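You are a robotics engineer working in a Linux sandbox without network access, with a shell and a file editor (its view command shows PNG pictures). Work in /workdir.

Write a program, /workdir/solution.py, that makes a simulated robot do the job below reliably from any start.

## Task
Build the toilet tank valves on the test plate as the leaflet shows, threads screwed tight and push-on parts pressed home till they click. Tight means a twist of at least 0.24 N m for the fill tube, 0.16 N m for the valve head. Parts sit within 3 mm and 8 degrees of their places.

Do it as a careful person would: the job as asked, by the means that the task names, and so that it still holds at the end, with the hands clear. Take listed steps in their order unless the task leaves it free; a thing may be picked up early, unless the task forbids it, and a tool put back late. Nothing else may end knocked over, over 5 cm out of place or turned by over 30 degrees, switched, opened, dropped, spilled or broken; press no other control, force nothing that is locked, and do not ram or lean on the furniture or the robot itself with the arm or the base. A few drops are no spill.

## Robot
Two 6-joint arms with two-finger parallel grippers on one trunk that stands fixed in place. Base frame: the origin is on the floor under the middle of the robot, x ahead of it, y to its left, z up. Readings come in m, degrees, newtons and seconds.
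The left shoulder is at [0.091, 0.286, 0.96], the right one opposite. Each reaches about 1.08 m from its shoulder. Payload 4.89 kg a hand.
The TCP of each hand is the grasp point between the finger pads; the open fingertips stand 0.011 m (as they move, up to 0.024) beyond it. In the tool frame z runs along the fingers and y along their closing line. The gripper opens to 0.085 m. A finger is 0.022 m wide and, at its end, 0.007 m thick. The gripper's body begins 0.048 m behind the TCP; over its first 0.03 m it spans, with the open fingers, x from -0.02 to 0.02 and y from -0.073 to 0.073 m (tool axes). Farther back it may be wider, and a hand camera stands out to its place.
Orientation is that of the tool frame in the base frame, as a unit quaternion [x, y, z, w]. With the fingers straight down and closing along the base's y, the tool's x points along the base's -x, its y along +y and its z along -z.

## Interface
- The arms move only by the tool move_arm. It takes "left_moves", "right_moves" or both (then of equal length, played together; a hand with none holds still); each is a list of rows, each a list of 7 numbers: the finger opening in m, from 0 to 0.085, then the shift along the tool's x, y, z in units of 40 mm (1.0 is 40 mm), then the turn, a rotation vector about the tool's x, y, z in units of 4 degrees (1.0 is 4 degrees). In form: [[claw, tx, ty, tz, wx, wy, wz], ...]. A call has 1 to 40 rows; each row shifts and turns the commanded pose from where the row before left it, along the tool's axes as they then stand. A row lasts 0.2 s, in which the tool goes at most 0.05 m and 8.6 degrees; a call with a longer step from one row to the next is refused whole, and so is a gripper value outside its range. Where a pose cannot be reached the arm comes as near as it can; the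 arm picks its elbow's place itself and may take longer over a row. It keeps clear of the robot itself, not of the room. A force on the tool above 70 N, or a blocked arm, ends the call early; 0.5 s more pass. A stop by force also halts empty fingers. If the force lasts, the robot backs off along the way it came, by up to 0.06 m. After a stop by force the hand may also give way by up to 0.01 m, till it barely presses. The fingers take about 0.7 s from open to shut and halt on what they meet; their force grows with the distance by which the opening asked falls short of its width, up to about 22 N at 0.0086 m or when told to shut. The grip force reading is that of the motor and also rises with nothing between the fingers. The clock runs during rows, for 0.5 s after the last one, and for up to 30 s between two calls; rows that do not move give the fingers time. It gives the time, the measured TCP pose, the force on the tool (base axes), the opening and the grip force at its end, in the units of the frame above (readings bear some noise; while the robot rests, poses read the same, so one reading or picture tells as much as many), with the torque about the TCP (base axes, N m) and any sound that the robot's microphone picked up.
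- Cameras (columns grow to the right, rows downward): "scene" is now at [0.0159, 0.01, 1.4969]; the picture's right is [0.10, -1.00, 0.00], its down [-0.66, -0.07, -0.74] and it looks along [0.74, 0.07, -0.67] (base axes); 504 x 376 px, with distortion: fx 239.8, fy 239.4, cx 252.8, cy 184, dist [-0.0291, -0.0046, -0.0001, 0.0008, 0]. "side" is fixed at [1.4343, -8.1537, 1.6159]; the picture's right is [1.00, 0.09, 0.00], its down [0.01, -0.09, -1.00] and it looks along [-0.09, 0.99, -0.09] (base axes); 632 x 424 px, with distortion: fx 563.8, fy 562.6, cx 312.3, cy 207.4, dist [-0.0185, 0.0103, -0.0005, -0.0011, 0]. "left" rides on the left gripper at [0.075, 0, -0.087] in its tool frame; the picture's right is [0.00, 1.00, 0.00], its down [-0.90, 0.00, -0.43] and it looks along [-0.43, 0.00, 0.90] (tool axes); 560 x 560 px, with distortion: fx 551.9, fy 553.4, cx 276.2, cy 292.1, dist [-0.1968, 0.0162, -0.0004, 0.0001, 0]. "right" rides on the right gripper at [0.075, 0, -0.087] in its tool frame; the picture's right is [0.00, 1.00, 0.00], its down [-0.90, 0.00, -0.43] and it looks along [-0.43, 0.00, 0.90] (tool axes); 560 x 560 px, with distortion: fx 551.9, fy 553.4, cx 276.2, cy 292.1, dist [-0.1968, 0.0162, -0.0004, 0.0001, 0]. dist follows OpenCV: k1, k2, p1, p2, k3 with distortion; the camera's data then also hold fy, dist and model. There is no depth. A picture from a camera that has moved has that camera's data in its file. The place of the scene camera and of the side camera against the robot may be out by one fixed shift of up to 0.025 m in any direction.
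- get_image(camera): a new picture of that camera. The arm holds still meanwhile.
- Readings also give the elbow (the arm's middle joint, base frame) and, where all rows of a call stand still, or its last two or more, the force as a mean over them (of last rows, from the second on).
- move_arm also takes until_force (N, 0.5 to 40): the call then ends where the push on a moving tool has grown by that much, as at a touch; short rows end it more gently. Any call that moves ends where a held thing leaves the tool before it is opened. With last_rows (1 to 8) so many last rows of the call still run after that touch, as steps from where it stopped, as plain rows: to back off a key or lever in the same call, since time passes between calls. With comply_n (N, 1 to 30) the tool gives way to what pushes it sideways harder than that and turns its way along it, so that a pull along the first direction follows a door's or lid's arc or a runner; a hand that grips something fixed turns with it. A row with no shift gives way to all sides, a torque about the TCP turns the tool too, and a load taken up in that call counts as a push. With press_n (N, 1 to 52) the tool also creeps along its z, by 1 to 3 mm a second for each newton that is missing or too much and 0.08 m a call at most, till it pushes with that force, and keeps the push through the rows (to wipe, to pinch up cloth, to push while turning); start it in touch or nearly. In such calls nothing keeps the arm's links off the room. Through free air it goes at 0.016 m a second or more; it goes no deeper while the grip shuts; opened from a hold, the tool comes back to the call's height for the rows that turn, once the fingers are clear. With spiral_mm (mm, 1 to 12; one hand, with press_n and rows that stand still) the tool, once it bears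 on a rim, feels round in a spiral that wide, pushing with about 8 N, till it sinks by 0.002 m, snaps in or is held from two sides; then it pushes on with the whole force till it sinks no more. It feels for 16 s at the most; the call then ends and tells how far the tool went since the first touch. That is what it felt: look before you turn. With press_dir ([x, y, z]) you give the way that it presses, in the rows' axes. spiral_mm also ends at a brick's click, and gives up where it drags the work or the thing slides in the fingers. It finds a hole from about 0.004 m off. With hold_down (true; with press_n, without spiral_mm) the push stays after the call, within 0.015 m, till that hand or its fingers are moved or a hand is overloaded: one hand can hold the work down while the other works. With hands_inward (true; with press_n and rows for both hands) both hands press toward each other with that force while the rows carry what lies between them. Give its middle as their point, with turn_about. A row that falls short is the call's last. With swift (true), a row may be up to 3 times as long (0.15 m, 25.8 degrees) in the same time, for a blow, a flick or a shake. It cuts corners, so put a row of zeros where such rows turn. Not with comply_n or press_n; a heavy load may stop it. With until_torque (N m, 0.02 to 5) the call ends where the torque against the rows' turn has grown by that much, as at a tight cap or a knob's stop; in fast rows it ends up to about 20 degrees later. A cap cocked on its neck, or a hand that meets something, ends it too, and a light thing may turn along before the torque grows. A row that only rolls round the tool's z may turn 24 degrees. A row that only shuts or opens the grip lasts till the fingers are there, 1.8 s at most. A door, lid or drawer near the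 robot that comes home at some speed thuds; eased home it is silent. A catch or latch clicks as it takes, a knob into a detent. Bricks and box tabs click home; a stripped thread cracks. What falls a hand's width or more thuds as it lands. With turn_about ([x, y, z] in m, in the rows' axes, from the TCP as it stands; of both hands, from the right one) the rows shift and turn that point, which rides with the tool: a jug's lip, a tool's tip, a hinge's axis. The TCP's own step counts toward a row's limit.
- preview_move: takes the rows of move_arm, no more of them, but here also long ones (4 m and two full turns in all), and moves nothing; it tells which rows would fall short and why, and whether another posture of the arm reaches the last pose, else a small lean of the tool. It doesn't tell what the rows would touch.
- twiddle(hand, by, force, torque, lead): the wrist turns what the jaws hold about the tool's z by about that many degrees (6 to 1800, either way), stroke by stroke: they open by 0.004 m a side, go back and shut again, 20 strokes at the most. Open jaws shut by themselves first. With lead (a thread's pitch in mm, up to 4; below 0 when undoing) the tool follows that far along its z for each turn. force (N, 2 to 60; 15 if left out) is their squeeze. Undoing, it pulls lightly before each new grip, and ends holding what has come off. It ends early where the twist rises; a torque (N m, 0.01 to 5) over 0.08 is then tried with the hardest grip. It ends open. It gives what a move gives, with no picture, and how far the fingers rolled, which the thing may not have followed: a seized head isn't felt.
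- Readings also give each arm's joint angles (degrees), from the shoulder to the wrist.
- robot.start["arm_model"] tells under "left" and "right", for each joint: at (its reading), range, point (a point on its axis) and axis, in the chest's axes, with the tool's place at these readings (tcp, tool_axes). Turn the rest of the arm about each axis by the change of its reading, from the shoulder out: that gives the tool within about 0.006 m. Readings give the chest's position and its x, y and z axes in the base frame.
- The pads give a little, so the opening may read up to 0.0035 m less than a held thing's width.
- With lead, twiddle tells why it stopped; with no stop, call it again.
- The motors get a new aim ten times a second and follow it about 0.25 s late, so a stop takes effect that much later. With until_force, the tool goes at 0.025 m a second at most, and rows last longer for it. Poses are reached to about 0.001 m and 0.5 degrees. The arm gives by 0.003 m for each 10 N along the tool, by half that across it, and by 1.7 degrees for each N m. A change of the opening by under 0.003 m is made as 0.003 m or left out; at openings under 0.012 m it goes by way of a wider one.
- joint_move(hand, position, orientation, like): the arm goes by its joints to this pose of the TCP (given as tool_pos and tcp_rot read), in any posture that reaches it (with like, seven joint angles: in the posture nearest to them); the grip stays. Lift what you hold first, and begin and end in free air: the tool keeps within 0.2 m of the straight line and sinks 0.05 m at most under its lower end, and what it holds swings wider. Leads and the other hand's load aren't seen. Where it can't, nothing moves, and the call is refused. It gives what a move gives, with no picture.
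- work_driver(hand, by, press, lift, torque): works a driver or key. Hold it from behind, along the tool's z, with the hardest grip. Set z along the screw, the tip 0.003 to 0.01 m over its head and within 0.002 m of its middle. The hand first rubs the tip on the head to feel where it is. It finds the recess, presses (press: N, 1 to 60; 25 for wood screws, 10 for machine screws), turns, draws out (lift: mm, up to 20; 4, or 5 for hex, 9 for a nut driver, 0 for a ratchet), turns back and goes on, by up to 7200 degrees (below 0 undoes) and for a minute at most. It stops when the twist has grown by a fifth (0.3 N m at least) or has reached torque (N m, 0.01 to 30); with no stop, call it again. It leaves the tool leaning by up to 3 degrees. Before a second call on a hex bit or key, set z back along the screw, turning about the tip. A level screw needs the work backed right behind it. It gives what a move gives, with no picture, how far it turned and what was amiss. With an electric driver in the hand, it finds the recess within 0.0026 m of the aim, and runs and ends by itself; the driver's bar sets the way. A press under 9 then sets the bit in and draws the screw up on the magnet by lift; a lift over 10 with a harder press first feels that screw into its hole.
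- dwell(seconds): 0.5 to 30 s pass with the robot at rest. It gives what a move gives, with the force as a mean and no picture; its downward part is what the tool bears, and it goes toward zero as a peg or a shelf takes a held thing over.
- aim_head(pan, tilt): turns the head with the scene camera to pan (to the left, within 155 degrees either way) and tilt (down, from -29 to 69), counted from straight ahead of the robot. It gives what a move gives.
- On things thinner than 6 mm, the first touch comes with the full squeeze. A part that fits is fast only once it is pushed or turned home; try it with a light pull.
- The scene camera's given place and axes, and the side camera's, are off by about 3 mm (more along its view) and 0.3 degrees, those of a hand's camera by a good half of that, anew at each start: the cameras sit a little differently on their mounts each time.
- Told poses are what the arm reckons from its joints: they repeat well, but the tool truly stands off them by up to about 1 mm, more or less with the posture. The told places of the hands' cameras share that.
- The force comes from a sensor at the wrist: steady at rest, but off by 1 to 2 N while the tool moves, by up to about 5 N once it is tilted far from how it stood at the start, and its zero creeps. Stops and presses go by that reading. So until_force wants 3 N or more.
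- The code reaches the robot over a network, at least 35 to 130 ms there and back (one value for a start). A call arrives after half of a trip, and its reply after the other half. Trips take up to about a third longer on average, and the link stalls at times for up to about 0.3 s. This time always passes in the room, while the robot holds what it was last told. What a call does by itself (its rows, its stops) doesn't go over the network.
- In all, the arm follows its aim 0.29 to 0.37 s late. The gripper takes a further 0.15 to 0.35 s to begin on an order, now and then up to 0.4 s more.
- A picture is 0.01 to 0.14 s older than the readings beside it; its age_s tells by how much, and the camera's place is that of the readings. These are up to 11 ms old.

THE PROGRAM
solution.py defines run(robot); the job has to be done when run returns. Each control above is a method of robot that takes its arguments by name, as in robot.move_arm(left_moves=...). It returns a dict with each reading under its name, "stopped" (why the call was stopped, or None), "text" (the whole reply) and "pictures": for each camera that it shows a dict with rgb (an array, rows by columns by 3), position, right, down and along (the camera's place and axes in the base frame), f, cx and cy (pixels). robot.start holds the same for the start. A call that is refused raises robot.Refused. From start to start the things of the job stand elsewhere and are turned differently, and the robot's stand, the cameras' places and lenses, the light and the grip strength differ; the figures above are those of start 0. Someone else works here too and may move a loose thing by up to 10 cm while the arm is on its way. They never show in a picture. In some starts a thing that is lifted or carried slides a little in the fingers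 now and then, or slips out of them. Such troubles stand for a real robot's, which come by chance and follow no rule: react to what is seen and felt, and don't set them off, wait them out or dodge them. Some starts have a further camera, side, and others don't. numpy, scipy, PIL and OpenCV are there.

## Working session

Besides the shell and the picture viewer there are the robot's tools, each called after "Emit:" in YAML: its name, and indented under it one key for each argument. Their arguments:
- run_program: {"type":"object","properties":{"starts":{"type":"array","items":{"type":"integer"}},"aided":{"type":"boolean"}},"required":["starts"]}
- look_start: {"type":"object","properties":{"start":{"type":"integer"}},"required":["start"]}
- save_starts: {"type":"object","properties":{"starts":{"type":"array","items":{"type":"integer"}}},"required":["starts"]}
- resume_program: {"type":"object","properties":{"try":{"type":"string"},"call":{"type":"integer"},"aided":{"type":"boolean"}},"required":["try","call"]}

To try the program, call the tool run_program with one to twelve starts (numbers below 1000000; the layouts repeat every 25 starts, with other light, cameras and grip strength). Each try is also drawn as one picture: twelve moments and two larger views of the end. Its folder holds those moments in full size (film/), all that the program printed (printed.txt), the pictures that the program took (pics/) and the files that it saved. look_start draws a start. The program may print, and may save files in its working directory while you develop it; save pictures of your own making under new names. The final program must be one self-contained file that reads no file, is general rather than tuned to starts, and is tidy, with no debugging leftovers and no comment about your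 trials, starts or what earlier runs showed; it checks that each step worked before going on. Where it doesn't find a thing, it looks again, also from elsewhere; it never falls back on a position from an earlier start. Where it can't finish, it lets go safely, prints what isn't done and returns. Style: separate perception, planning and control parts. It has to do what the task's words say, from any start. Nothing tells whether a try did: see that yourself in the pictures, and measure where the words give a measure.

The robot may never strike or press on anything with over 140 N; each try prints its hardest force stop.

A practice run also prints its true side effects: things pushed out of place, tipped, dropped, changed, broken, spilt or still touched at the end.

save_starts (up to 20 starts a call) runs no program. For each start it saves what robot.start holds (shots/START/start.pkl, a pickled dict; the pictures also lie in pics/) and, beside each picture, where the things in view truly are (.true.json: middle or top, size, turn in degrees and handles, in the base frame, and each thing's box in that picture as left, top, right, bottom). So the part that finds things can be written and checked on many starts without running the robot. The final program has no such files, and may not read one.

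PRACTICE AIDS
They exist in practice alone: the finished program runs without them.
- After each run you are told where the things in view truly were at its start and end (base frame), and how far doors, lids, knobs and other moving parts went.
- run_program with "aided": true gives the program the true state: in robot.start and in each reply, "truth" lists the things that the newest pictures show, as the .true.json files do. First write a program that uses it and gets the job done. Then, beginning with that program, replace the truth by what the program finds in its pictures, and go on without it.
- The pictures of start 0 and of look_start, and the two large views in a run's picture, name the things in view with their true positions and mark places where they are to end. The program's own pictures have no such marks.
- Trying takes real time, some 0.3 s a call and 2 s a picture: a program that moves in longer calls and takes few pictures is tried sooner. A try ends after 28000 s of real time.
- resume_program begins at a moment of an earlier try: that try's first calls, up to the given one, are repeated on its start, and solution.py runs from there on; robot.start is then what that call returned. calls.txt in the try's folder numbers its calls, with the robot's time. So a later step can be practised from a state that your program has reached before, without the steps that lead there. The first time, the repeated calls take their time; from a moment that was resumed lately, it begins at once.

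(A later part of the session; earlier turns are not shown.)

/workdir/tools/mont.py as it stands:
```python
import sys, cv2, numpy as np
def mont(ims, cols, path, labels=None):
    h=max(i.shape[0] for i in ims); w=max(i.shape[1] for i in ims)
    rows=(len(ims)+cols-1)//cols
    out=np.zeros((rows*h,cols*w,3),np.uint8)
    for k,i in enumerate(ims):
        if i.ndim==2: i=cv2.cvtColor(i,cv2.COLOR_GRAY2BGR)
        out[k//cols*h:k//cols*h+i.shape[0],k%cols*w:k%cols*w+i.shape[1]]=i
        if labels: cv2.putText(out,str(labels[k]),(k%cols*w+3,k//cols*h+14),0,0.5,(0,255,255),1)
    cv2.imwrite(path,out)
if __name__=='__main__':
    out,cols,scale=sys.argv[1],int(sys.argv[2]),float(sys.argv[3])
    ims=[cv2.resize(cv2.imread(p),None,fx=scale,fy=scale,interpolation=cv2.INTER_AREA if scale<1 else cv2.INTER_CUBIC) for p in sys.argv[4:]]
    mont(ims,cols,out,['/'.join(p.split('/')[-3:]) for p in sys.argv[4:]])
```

View /workdir/tmp/m.png

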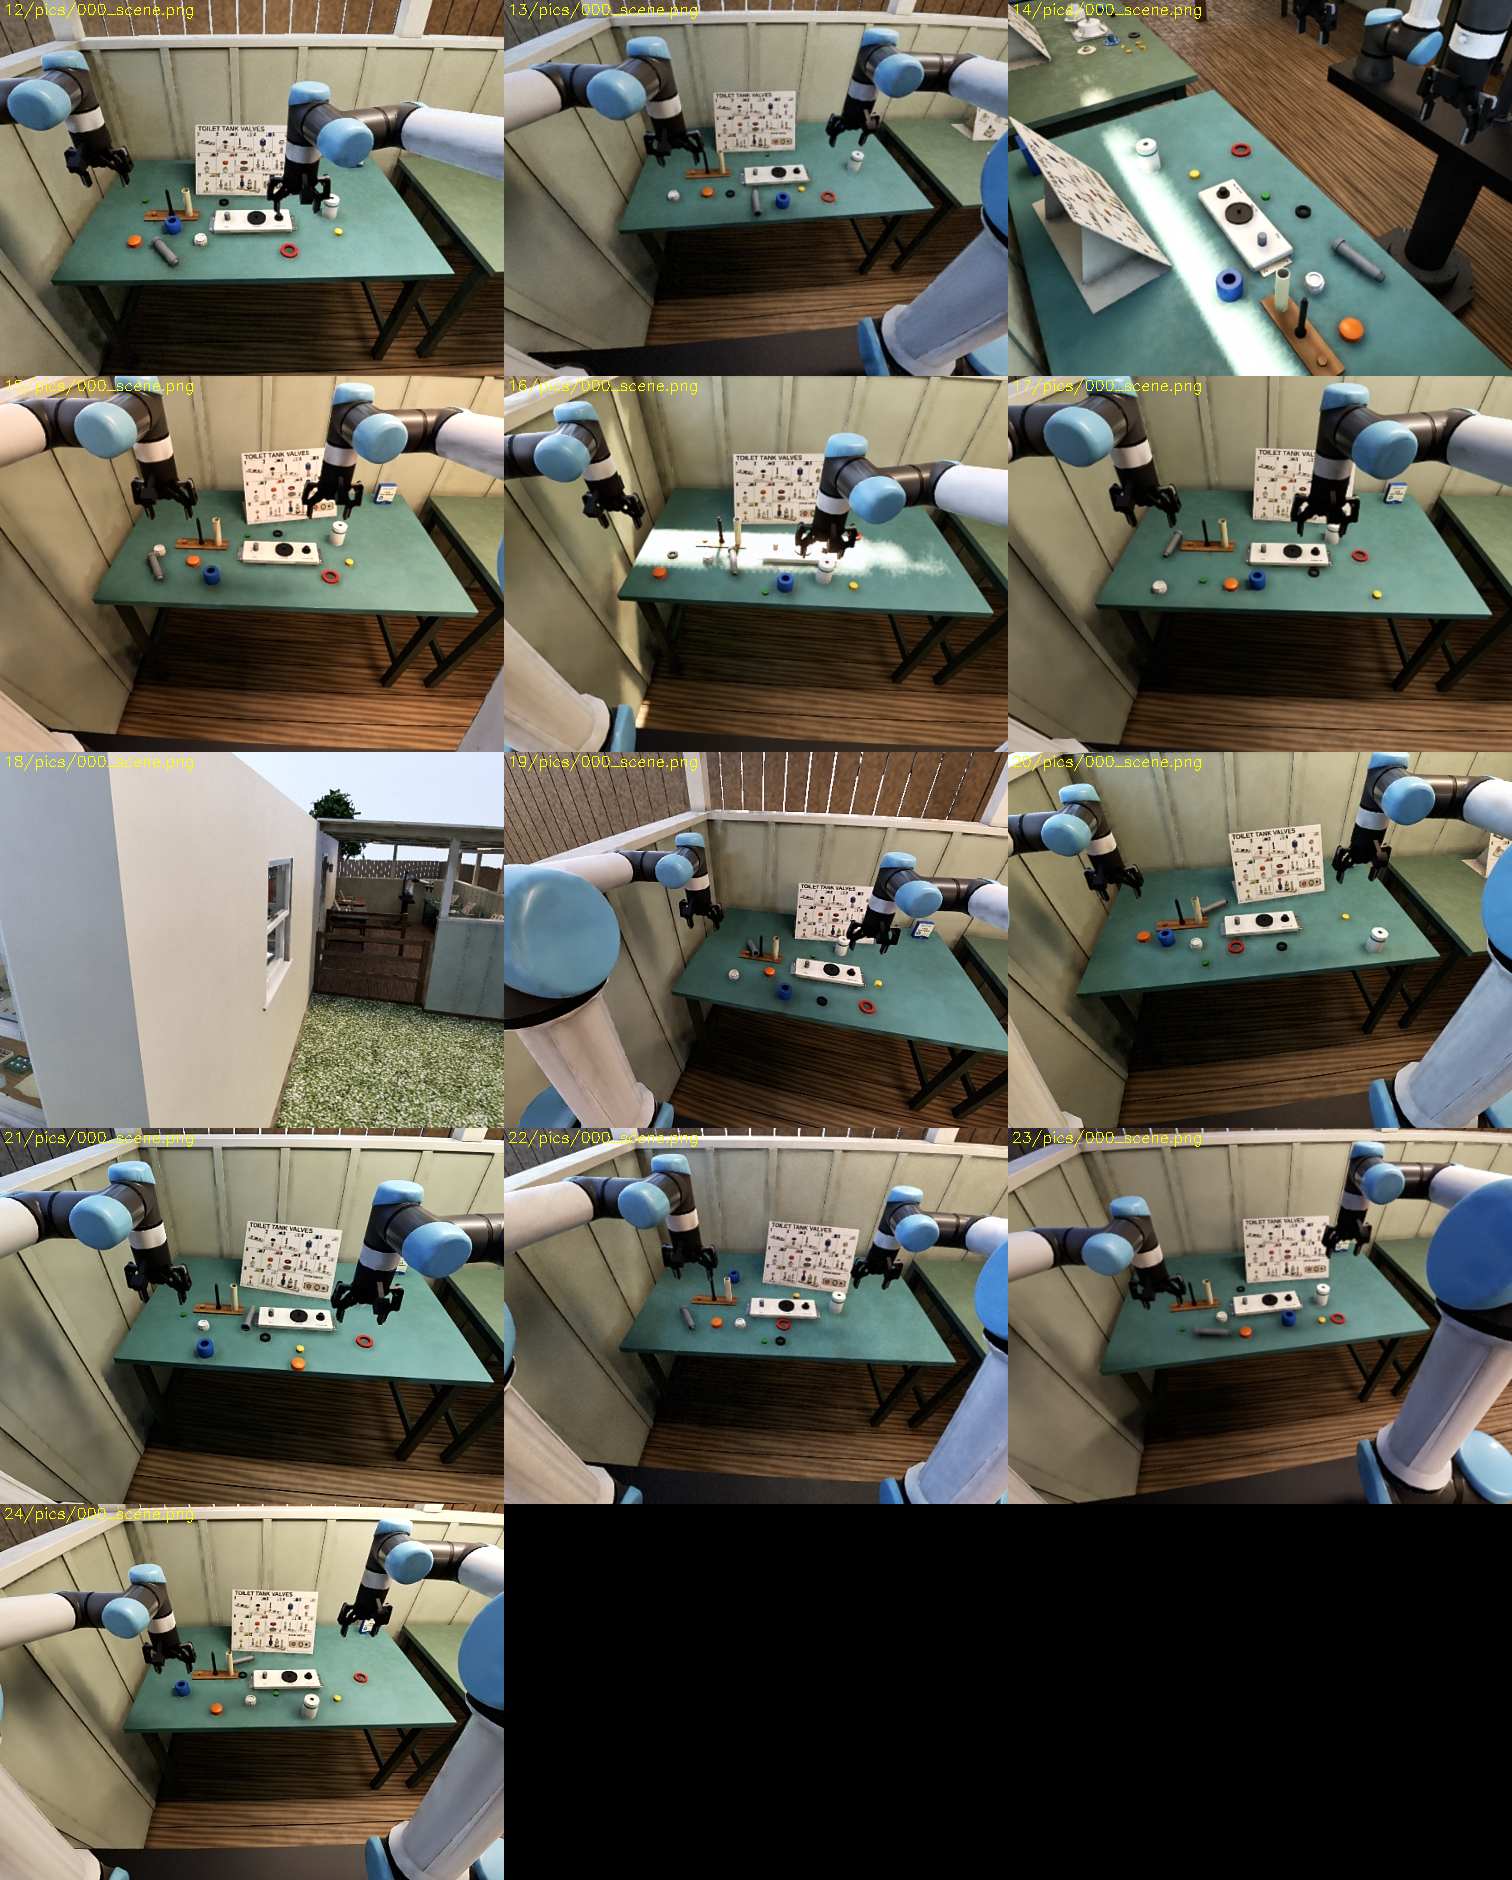

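```bash
cd /workdir; cat > tools/base.py <<'E'
import numpy as np, cv2, pickle, time
from scipy.spatial.transform import Rotation as Rot
DOWN=Rot.from_quat([0,1,0,0])
def yawR(deg): return Rot.from_euler('z',deg,degrees=True)*DOWN
class Arm:
    def __init__(s,robot,side,st):
        s.r=robot; s.side=side; s.st=st
        s.p=np.array(st['last'][side+'_tool_pos']); s.R=Rot.from_quat(st['last'][side+'_tcp_rot']); s.claw=0.085
    def sync(s):
        l=s.st['last']; s.p=np.array(l[s.side+'_tool_pos']); s.R=Rot.from_quat(l[s.side+'_tcp_rot'])
    def rows(s,p,R,claw,step=0.04,ang=8):
        n=max(1,int(np.ceil(np.linalg.norm(p-s.p)/step)),int(np.ceil(np.degrees((s.R.inv()*R).magnitude())/ang)))
        w=(s.R.inv()*R).as_rotvec()/n; d=(p-s.p)/n; cur=s.R; out=[]
        for i in range(n):
            out.append([claw,*(cur.inv().apply(d)/0.04),*(np.degrees(w)/4)]); cur=cur*Rot.from_rotvec(w)
        return [[float(x) for x in r] for r in out]
    def go(s,p=None,R=None,claw=None,step=0.04,ang=8,hold=0,**kw):
        p=s.p if p is None else np.array(p,float); R=s.R if R is None else R
        if claw is not None: s.claw=claw
        rows=s.rows(p,R,s.claw,step,ang)+[[s.claw,0,0,0,0,0,0]]*hold
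        for i in range(0,len(rows),40):
            r=s.r.move_arm(**{s.side+'_moves':rows[i:i+40]},**kw); s.st['last']=r
            if r['stopped']: break
        s.p=p; s.R=R
        if r['stopped']: print('STOP',r['stopped']); s.sync()
        return r
    def pic(s,name):
        r=s.r.get_image(camera=s.side); p=r['pictures'][s.side]
        pickle.dump({'pic':p,'read':{k:v for k,v in r.items() if k!='pictures'}},open(name+'.pkl','wb'))
        cv2.imwrite(name+'.png',p['rgb'][...,::-1]); return r
    def look(s,target,dist,az,el):
        """camera looks at target from dist; az = heading of view, el = degrees below the horizontal"""
        a,e=np.radians([az,el]); al=np.array([np.cos(a)*np.cos(e),np.sin(a)*np.cos(e),-np.sin(e)])
        ri=np.array([-np.sin(a),np.cos(a),0]); dn=np.cross(al,ri)
        C=np.array([[0,1,0],[-0.903,0,-0.4298],[-0.4298,0,0.903]]).T
        R=Rot.from_matrix(np.array([ri,dn,al]).T@C.T)
        p=np.array(target)-al*dist-R.apply([0.075,0,-0.087])
        return s.go(p,R)
E
cat tools/base.py > solution.py; cat >> solution.py <<'E'
def run(robot):
    st={'last':robot.start}
    print(robot.start.get('truth'))
    print([m for m in dir(robot) if not m.startswith('_')])
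    R=Arm(robot,'right',st); L=Arm(robot,'left',st)
    r=R.look([1.15,-0.08,0.88],0.40,0,30); print(r['text']); print(r.keys(), r['pictures'].keys()); r=R.pic('leaf0'); print(r.keys(), r['text'])
    for i,(y,z) in enumerate([(0.0,0.95),(-0.16,0.95),(0.0,0.82),(-0.16,0.82)]):
        R.look([1.15+(z-0.88)*0.4,y,z],0.26,0,35); R.pic('leaf%d'%(i+1))
E
```

```text
(no output)
```

Emit:
look_start:
  start: 0

```text
time: 0.0
left_tool_pos: [0.563, 0.3989, 1.0984]
left_tcp_rot: [0.0, 1.0, 0.0, 0.0]
left_ft_force: [0.0, 0.0, 0.0]
left_torque: [0.0, 0.0, 0.0]
left_width: 0.0853
left_gripper_force: 0.0
left_joint angles: [-13.1, -0.6, 0.0, 97.1, 96.5, 90.0, -13.0]
left_elbow: [0.058, 0.412, 1.385]
right_tool_pos: [0.5396, -0.1521, 1.0369]
right_tcp_rot: [0.0, 1.0, 0.0, 0.0]
right_ft_force: [0.0, 0.0, 0.0]
right_torque: [0.0, 0.0, 0.0]
right_width: 0.0853
right_gripper_force: 0.1
right_joint angles: [15.1, 7.4, 0.0, 97.8, 105.2, 90.0, 15.1]
right_elbow: [0.1111, -0.399, 1.3821]
chest position: [0.0001, -0.0002, 0.96]
chest axes: [[1.0, 0.0, 0.0], [0.0, 1.0, 0.0], [0.0, 0.0, 1.0]]
head pan, tilt: [5.6, 41.8]
pictures: runs/003_start0/pics/000_scene.png, runs/003_start0/pics/000_right.png, runs/003_start0/pics/000_left.png, runs/003_start0/pics/000_side.png
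```

Emit:
run_program:
  starts: [0]
  aided: true

```text
start 0: the program ran to its end; ended at 10 s after 10 calls; force stops 0; side effects: none; picture: runs/004_start0/film.png
truly, at the start (base frame, m): shank gasket middle [0.69, -0.226, 0.745], turned -102.0 degrees; float cup middle [1.028, 0.078, 0.764], turned -172.0 degrees; valve seal middle [0.768, 0.26, 0.746], turned -27.0 degrees; flush seal middle [0.762, -0.331, 0.745], turned -142.0 degrees; flush canister middle [0.694, -0.071, 0.782], turned -165.0 degrees; fill tube middle [0.698, 0.077, 0.756], turned 96.0 degrees; valve head middle [0.782, 0.364, 0.753], turned 69.0 degrees; valve cap middle [1.011, 0.235, 0.751], turned -167.0 degrees; guide post middle [0.92, 0.25, 0.81], turned -90.0 degrees; stop knob middle [0.772, -0.055, 0.749], turned 127.0 degrees; overflow tube middle [0.92, 0.18, 0.808], turned -90.0 degrees
truly, at the end (base frame, m): shank gasket middle [0.69, -0.226, 0.745], turned -102.0 degrees; float cup middle [1.028, 0.078, 0.764], turned -172.0 degrees; valve seal middle [0.768, 0.26, 0.746], turned -27.0 degrees; flush seal middle [0.762, -0.331, 0.745], turned -142.0 degrees; flush canister middle [0.694, -0.071, 0.782], turned -165.0 degrees; fill tube middle [0.698, 0.077, 0.756], turned 96.0 degrees; valve head middle [0.782, 0.364, 0.753], turned 69.0 degrees; valve cap middle [1.011, 0.235, 0.751], turned -167.0 degrees; guide post middle [0.92, 0.25, 0.81], turned -90.0 degrees; overflow tube middle [0.92, 0.18, 0.808], turned -90.0 degrees; leaflet middle [1.111, -0.217, 0.873], turned -80.0 degrees
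': [0.74, 0.752]}, {'name': 'flush seal', 'centre': [0.762, -0.331, 0.745], 'size': [0.058, 0.058, 0.01], 'yaw': -142.0, 'tilt': 0, 'foot_top_z': [0.74, 0.75]}, {'name': 'flush canister', 'centre': [0.694, -0.071, 0.782], 'size': [0.055, 0.055, 0.085], 'yaw': -165.0, 'tilt': 0, 'foot_top_z': [0.74, 0.825]}, {'name': 'fill tube', 'centre': [0.698, 0.077, 0.756], 'size': [0.036, 0.036, 0.135], 'yaw': 96.0, 'tilt': 92, 'foot_top_z': [0.735, 0.776]}, {'name': 'valve head', 'centre': [0.782, 0.364, 0.753], 'size': [0.044, 0.044, 0.026], 'yaw': 69.0, 'tilt': 0, 'foot_top_z': [0.74, 0.766]}, {'name': 'valve cap', 'centre': [1.011, 0.235, 0.751], 'size': [0.046, 0.046, 0.023], 'yaw': -167.0, 'tilt': 0, 'foot_top_z': [0.74, 0.763]}, {'name': 'guide post', 'centre': [0.92, 0.25, 0.81], 'size': [0.023, 0.024, 0.125], 'yaw': -90.0, 'tilt': 0, 'foot_top_z': [0.748, 0.873]}, {'name': 'stop knob', 'centre': [0.772, -0.055, 0.749], 'size': [0.028, 0.028, 0.018], 'yaw': 127.0, 'tilt': 0, 'foot_top_z': [0.74, 0.758]}, {'name': 'overflow tube', 'centre': [0.92, 0.18, 0.808], 'size': [0.027, 0.027, 0.12], 'yaw': -90.0, 'tilt': 0, 'foot_top_z': [0.748, 0.868]}]
['Refused', 'start']
time: 2.8
left_tool_pos: [0.5629, 0.399, 1.0985]
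left_tcp_rot: [0.0, 1.0, 0.0, 0.0]
left_ft_force: [-0.7, 0.1, 0.3]
left_torque: [-0.03, -0.08, 0.01]
left_width: 0.0853
left_gripper_force: 0.1
left_joint angles: [-13.0, -0.6, 0.0, 97.1, 96.5, 90.0, -13.0]
left_elbow: [0.0572, 0.412, 1.3851]
right_tool_pos: [0.9144, -0.0804, 1.0508]
right_tcp_rot: [-0.001, 0.956, 0.001, 0.293]
right_ft_force: [-1.3, -0.7, 1.5]
right_torque: [0.07, -0.06, 0.07]
right_width: 0.0853
right_gripper_force: 0.1
right_joint angles: [15.5, 47.0, 0.0, 50.8, 130.9, 98.5, 12.9]
right_elbow: [0.3579, -0.3301, 1.2499]
right joints allow a turn about the tool's z of: [160.0, -180.0]
chest position: [0.0001, -0.0002, 0.96]
chest axes: [[1.0, 0.0001, 0.0], [-0.0001, 1.0, 0.0], [0.0, 0.0, 1.0]]
head pan, tilt: [5.6, 41.8]
dict_keys(['stopped', 'text', 'time', 'left_tool_pos', 'left_tcp_rot', 'left_ft_force', 'left_torque', 'left_width', 'left_gripper_force', 'left_joint angles', 'left_elbow', 'right_tool_pos', 'right_tcp_rot', 'right_ft_force', 'right_torque', 'right_width', 'right_gripper_force', 'right_joint angles', 'right_elbow', "right joints allow a turn about the tool's z of", 'chest position', 'chest axes', 'head pan, tilt', 'truth', 'pictures']) dict_keys([])
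dict_keys(['stopped', 'text', 'taken', 'truth', 'pictures']) taken
```

```bash
cd /workdir; ls -R runs/004_start0; cat runs/004_start0/calls.txt | cut -c1-300; python3 - <<'E'
import cv2,sys
sys.path.insert(0,'tools')
from mont import mont
import glob
fs=sorted(glob.glob('runs/004_start0/**/leaf*.png',recursive=True)); print(fs)
mont([cv2.imread(f)[::-1,::-1] for f in fs],3,'tmp/m.png')
E
```

```text
runs/004_start0:
calls.txt
film
film.png
leaf0.pkl
leaf0.png
leaf1.pkl
leaf1.png
leaf2.pkl
leaf2.png
leaf3.pkl
leaf3.png
leaf4.pkl
leaf4.png
pics
printed.txt
solution.py

runs/004_start0/film:
00_0s.png
01_0s.png
02_0s.png
03_6s.png
04_6s.png
05_6s.png
06_6s.png
07_6s.png
08_6s.png
09_10s.png
10_10s.png
11_10s.png

runs/004_start0/pics:
000_left.json
000_left.png
000_right.json
000_right.png
000_scene.json
000_scene.png
000_side.json
000_side.png
002_right.json
002_right.png
004_right.json
004_right.png
007_right.json
007_right.png
009_right.json
009_right.png
011_right.json
011_right.png
1 2.8 s move_arm
2 2.9 s get_image
3 4.4 s move_arm
4 4.6 s get_image
5 6.4 s move_arm
6 6.5 s get_image
7 8.5 s move_arm
8 8.6 s get_image
9 10.2 s move_arm
10 10.3 s get_image
['runs/004_start0/leaf0.png', 'runs/004_start0/leaf1.png', 'runs/004_start0/leaf2.png', 'runs/004_start0/leaf3.png', 'runs/004_start0/leaf4.png']
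```

View /workdir/tmp/m.png

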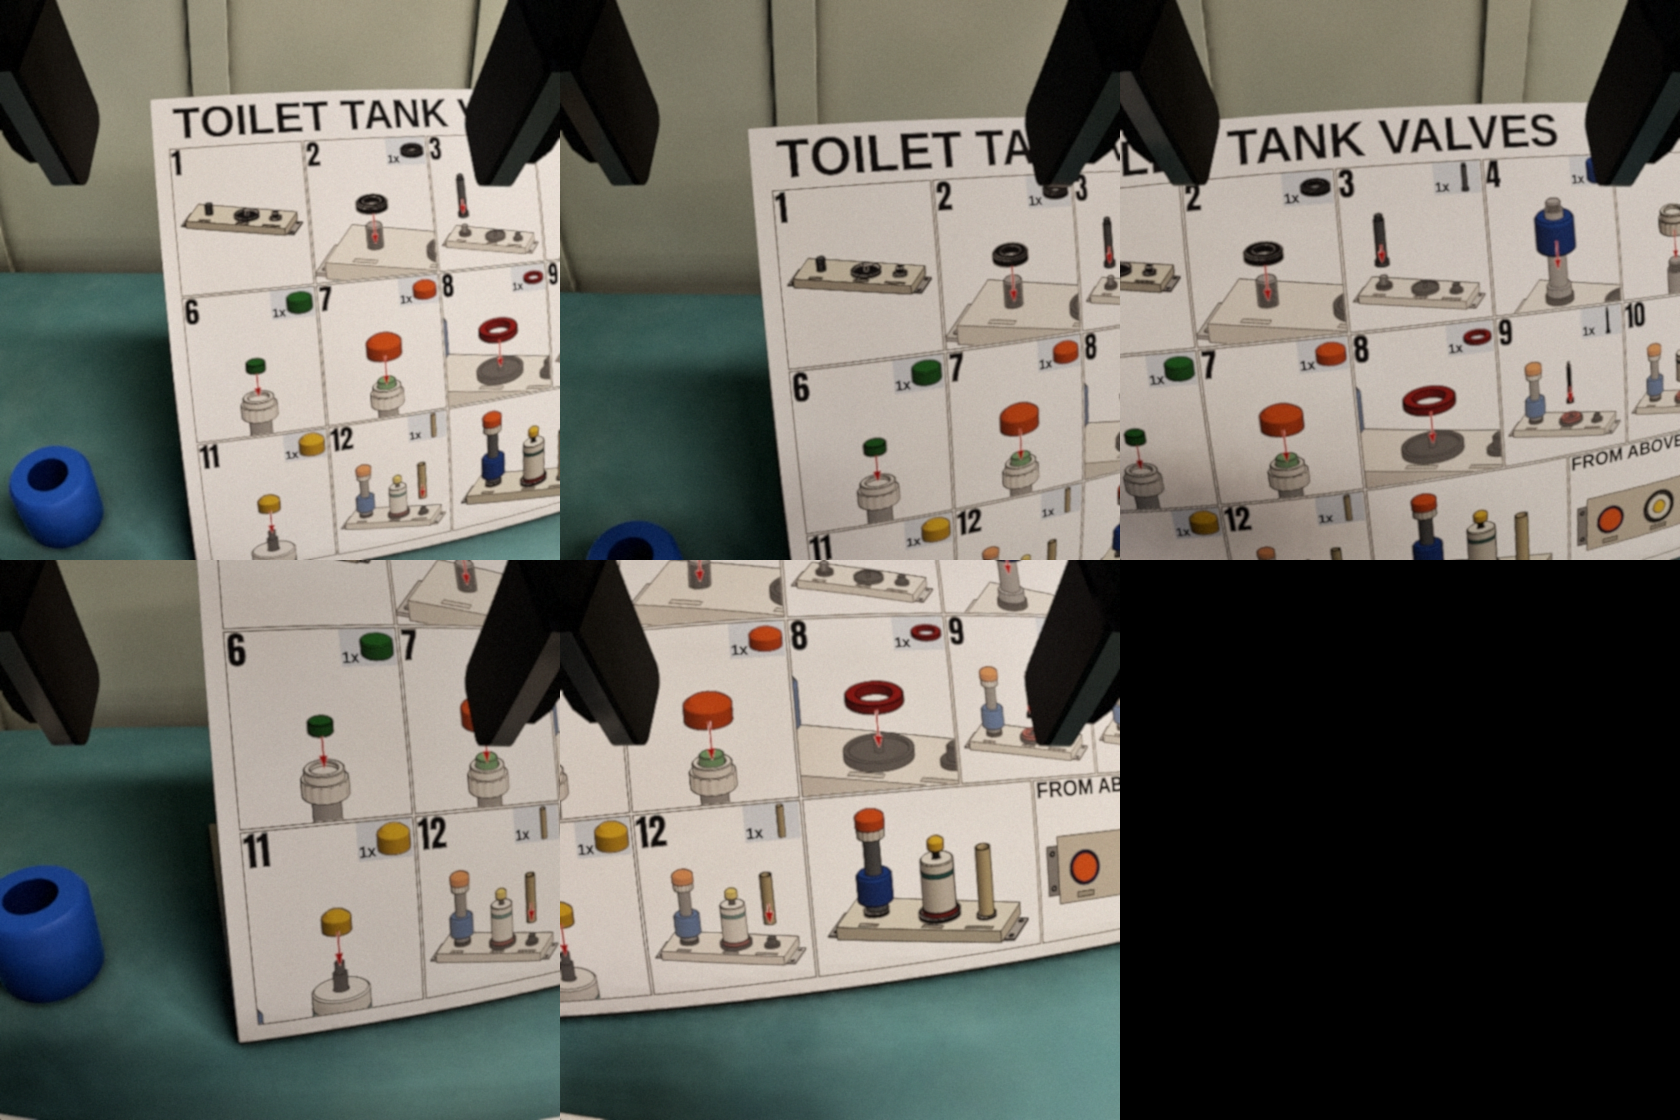

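View /workdir/runs/004_start0/film.png

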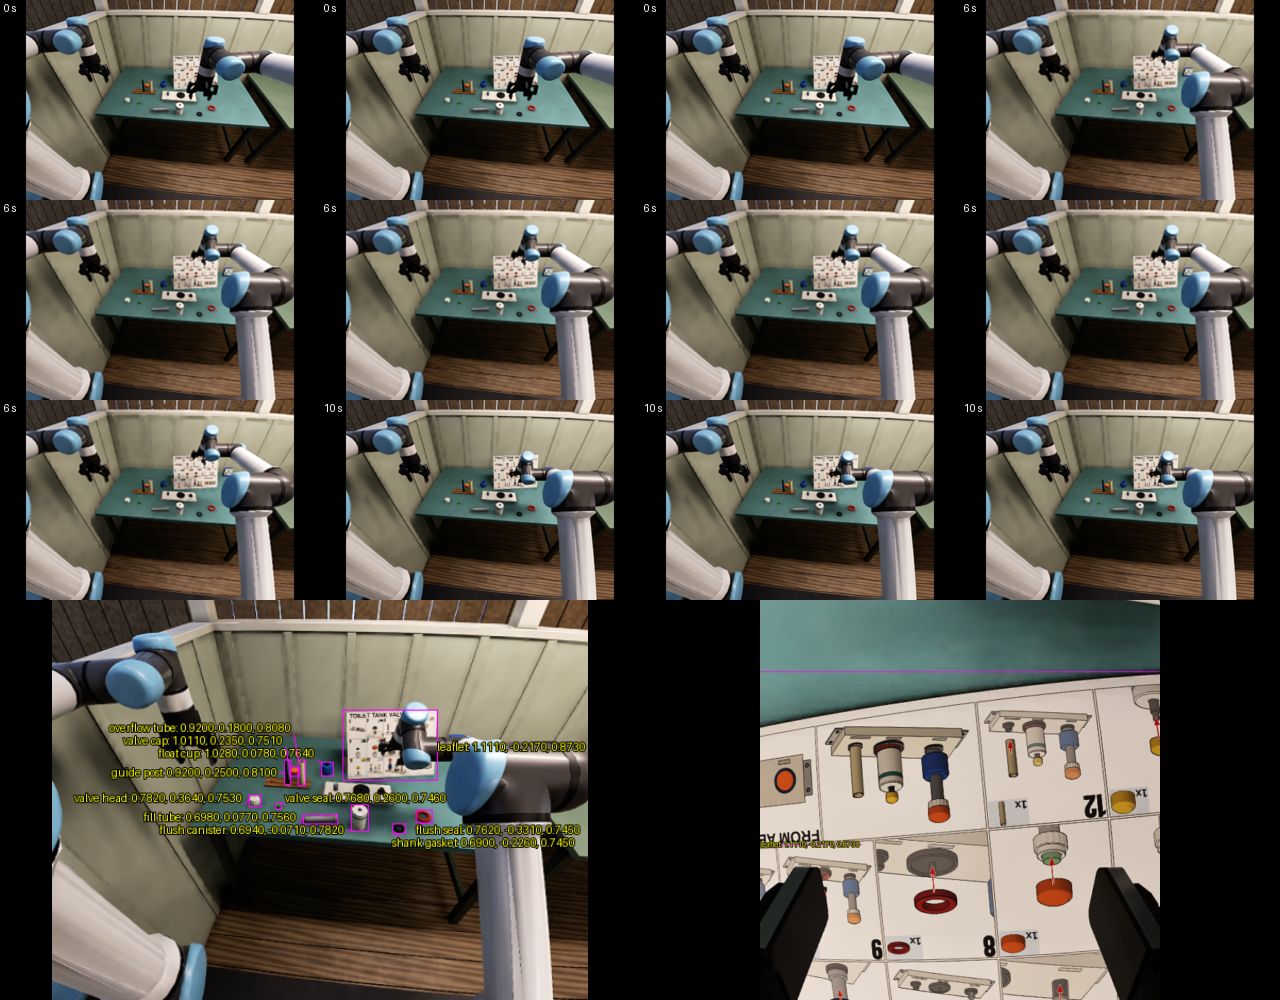

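```bash
cd /workdir; cat tools/base.py > solution.py; cat >> solution.py <<'E'
def run(robot):
    st={'last':robot.start}
    R=Arm(robot,'right',st); L=Arm(robot,'left',st)
    def shot(A,name,t,d,az,el):
        r=A.look(t,d,az,el); print(name,np.round(A.p,3),r[A.side+'_tool_pos'],r[A.side+'_joint angles']); A.pic(name)
    shot(R,'a_leaf1',[1.14,-0.33,0.94],0.27,10,30)
    shot(R,'a_leaf2',[1.09,-0.33,0.83],0.27,10,35)
    shot(R,'a_leaf3',[1.13,-0.22,0.92],0.22,10,30)
    shot(R,'b_plate',[0.87,-0.08,0.77],0.38,0,64.5)
    shot(R,'b_plate2',[0.87,-0.08,0.77],0.30,0,90)
    shot(R,'b_fill',[0.87,0.0,0.77],0.22,0,45)
    shot(R,'b_flush',[0.87,-0.11,0.77],0.22,0,45)
    shot(R,'b_over',[0.87,-0.18,0.77],0.22,0,45)
    shot(R,'c_gasket',[0.69,-0.226,0.75],0.20,0,55)
    shot(R,'c_fseal',[0.762,-0.331,0.75],0.20,0,55)
    R.go(R.p+[0,0,0.1])
    shot(R,'c_can',[0.694,-0.071,0.79],0.26,30,50)
    shot(R,'c_knob',[0.772,-0.055,0.75],0.25,70,64)
    R.go([0.6,-0.35,1.05],yawR(0))
    shot(L,'d_tube',[0.698,0.077,0.756],0.24,0,64)
    shot(L,'d_tube2',[0.698,0.11,0.756],0.22,-60,45)
    L.go(L.p+[0,0,0.1])
    shot(L,'d_tube3',[0.698,0.04,0.756],0.22,50,60)
    shot(L,'d_head',[0.782,0.364,0.753],0.19,0,50)
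    shot(L,'d_vseal',[0.768,0.26,0.746],0.19,0,50)
    shot(L,'d_rack',[0.92,0.24,0.81],0.25,0,40)
    L.go(L.p+[0,0,0.1])
    shot(L,'d_rack2',[0.92,0.22,0.86],0.2,0,64)
    shot(L,'d_cap',[1.011,0.235,0.751],0.3,-30,64)
    shot(L,'d_float',[1.028,0.078,0.764],0.3,-10,64)
E
```

```text
(no output)
```

Emit:
run_program:
  starts: [0]
  aided: true

```text
start 0: the program ran to its end; ended at 51 s after 46 calls; force stops 0; side effects: none; picture: runs/005_start0/film.png
truly, at the start (base frame, m): shank gasket middle [0.69, -0.226, 0.745], turned -102.0 degrees; float cup middle [1.028, 0.078, 0.764], turned -172.0 degrees; valve seal middle [0.768, 0.26, 0.746], turned -27.0 degrees; flush seal middle [0.762, -0.331, 0.745], turned -142.0 degrees; flush canister middle [0.694, -0.071, 0.782], turned -165.0 degrees; fill tube middle [0.698, 0.077, 0.756], turned 96.0 degrees; valve head middle [0.782, 0.364, 0.753], turned 69.0 degrees; valve cap middle [1.011, 0.235, 0.751], turned -167.0 degrees; guide post middle [0.92, 0.25, 0.81], turned -90.0 degrees; stop knob middle [0.772, -0.055, 0.749], turned 127.0 degrees; overflow tube middle [0.92, 0.18, 0.808], turned -90.0 degrees
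truly, at the end (base frame, m): shank gasket middle [0.69, -0.226, 0.745], turned -102.0 degrees; float cup middle [1.028, 0.078, 0.764], turned -172.0 degrees; valve seal middle [0.768, 0.26, 0.746], turned -27.0 degrees; flush seal middle [0.762, -0.331, 0.745], turned -142.0 degrees; flush canister middle [0.694, -0.071, 0.782], turned -165.0 degrees; fill tube middle [0.698, 0.077, 0.756], turned 96.0 degrees; valve cap middle [1.011, 0.235, 0.751], turned -167.0 degrees; guide post middle [0.92, 0.25, 0.81], turned -90.0 degrees; stop knob middle [0.772, -0.055, 0.749], turned 127.0 degrees; overflow tube middle [0.92, 0.18, 0.808], turned -90.0 degrees
a_leaf1 [ 1.019 -0.351  1.046] [1.0187, -0.3516, 1.0466] [-6.2, 53.1, 0.0, 40.4, 126.6, 81.0, -13.5]
a_leaf2 [ 0.979 -0.35   0.946] [0.9788, -0.3499, 0.9466] [-6.1, 50.9, 0.0, 56.7, 136.4, 82.2, -14.0]
a_leaf3 [ 1.052 -0.234  1.001] [1.0512, -0.2337, 1.001] [1.9, 65.6, 0.0, 22.9, 122.5, 85.3, -6.6]
b_plate [ 0.781 -0.08   1.026] [0.7815, -0.0803, 1.0259] [15.6, 43.7, 0.0, 46.3, 90.1, 90.1, 15.5]
b_plate2 [ 0.9   -0.08   0.959] [0.8242, -0.0806, 1.001] [14.1, 66.3, 0.0, 5.2, 63.0, 88.0, 13.9]
b_fill [0.814 0.    0.869] [0.7669, -0.0008, 0.8904] [25.6, 43.7, 0.0, 83.2, 160.0, 104.6, 21.1]
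b_flush [ 0.814 -0.11   0.869] [0.7666, -0.1107, 0.8902] [16.7, 37.7, 0.0, 95.1, 167.6, 99.5, 13.5]
b_over [ 0.814 -0.18   0.869] [0.7667, -0.1811, 0.8905] [10.3, 34.8, 0.0, 100.8, 171.1, 95.9, 8.3]
c_gasket [ 0.664 -0.226  0.84 ] [0.6303, -0.227, 0.8205] [7.0, 28.2, 0.0, 122.4, 176.7, 92.9, 6.2]
c_fseal [ 0.736 -0.331  0.84 ] [0.6991, -0.3316, 0.8411] [-5.1, 28.7, 0.0, 115.6, 170.3, 87.5, -4.7]
c_can [ 0.631 -0.107  0.924] [0.5753, -0.1081, 0.8913] [19.3, 19.5, 0.0, 122.7, 172.0, 92.3, -12.4]
c_knob [ 0.76  -0.087  0.888] [0.7092, -0.0872, 0.8942] [18.1, 33.1, 0.0, 90.5, 139.4, 94.7, -52.6]
d_tube [0.669 0.077 0.885] [0.669, 0.0767, 0.8852] [18.5, 34.2, 0.0, 83.9, 118.5, 90.2, 18.6]
d_tube2 [0.67  0.158 0.855] [0.6702, 0.1582, 0.8551] [5.8, 28.7, 0.0, 104.9, 145.4, 74.3, -52.6]
d_tube3 [0.68  0.018 0.866] [0.6801, 0.0177, 0.8659] [24.0, 40.4, 0.0, 76.8, 118.5, 94.4, 74.0]
d_head [0.754 0.364 0.833] [0.7547, 0.3639, 0.8332] [-7.1, 34.3, 0.0, 98.8, 147.5, 88.0, -6.9]
d_vseal [0.74  0.26  0.826] [0.741, 0.2591, 0.8261] [2.5, 35.5, 0.0, 98.2, 148.2, 90.7, 2.5]
d_rack [0.833 0.24  0.923] [0.8332, 0.2391, 0.9228] [3.9, 36.8, 0.0, 83.6, 144.9, 91.6, 3.6]
d_rack2 [0.908 0.22  0.953] [0.9085, 0.2192, 0.953] [4.5, 59.9, 0.0, 27.1, 87.5, 90.2, 4.6]
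d_cap [0.963 0.263 0.934] [0.943, 0.2479, 0.9399] [2.5, 72.7, 0.0, 3.4, 76.9, 90.0, -17.4]
d_float [0.973 0.088 0.947] [0.9425, 0.242, 0.9404] [2.8, 73.8, 0.0, 1.2, 75.8, 90.0, -16.2]
```

```bash
cd /workdir; cat > tools/fl.py <<'E'
import cv2,sys,glob,os
sys.path.insert(0,'tools')
from mont import mont
cols=int(sys.argv[1]); sc=float(sys.argv[2]); fs=sys.argv[3:]
mont([cv2.resize(cv2.imread(f)[::-1,::-1],None,fx=sc,fy=sc,interpolation=cv2.INTER_AREA if sc<1 else cv2.INTER_CUBIC) for f in fs],cols,os.environ.get('O','tmp/m.png'),[os.path.basename(f) for f in fs])
E
python3 tools/fl.py 3 1 runs/005_start0/a_*.png runs/005_start0/b_*.png;  O=tmp/m2.png python3 tools/fl.py 3 1 runs/005_start0/c_*.png runs/005_start0/d_*.png
```

```text
(no output)
```

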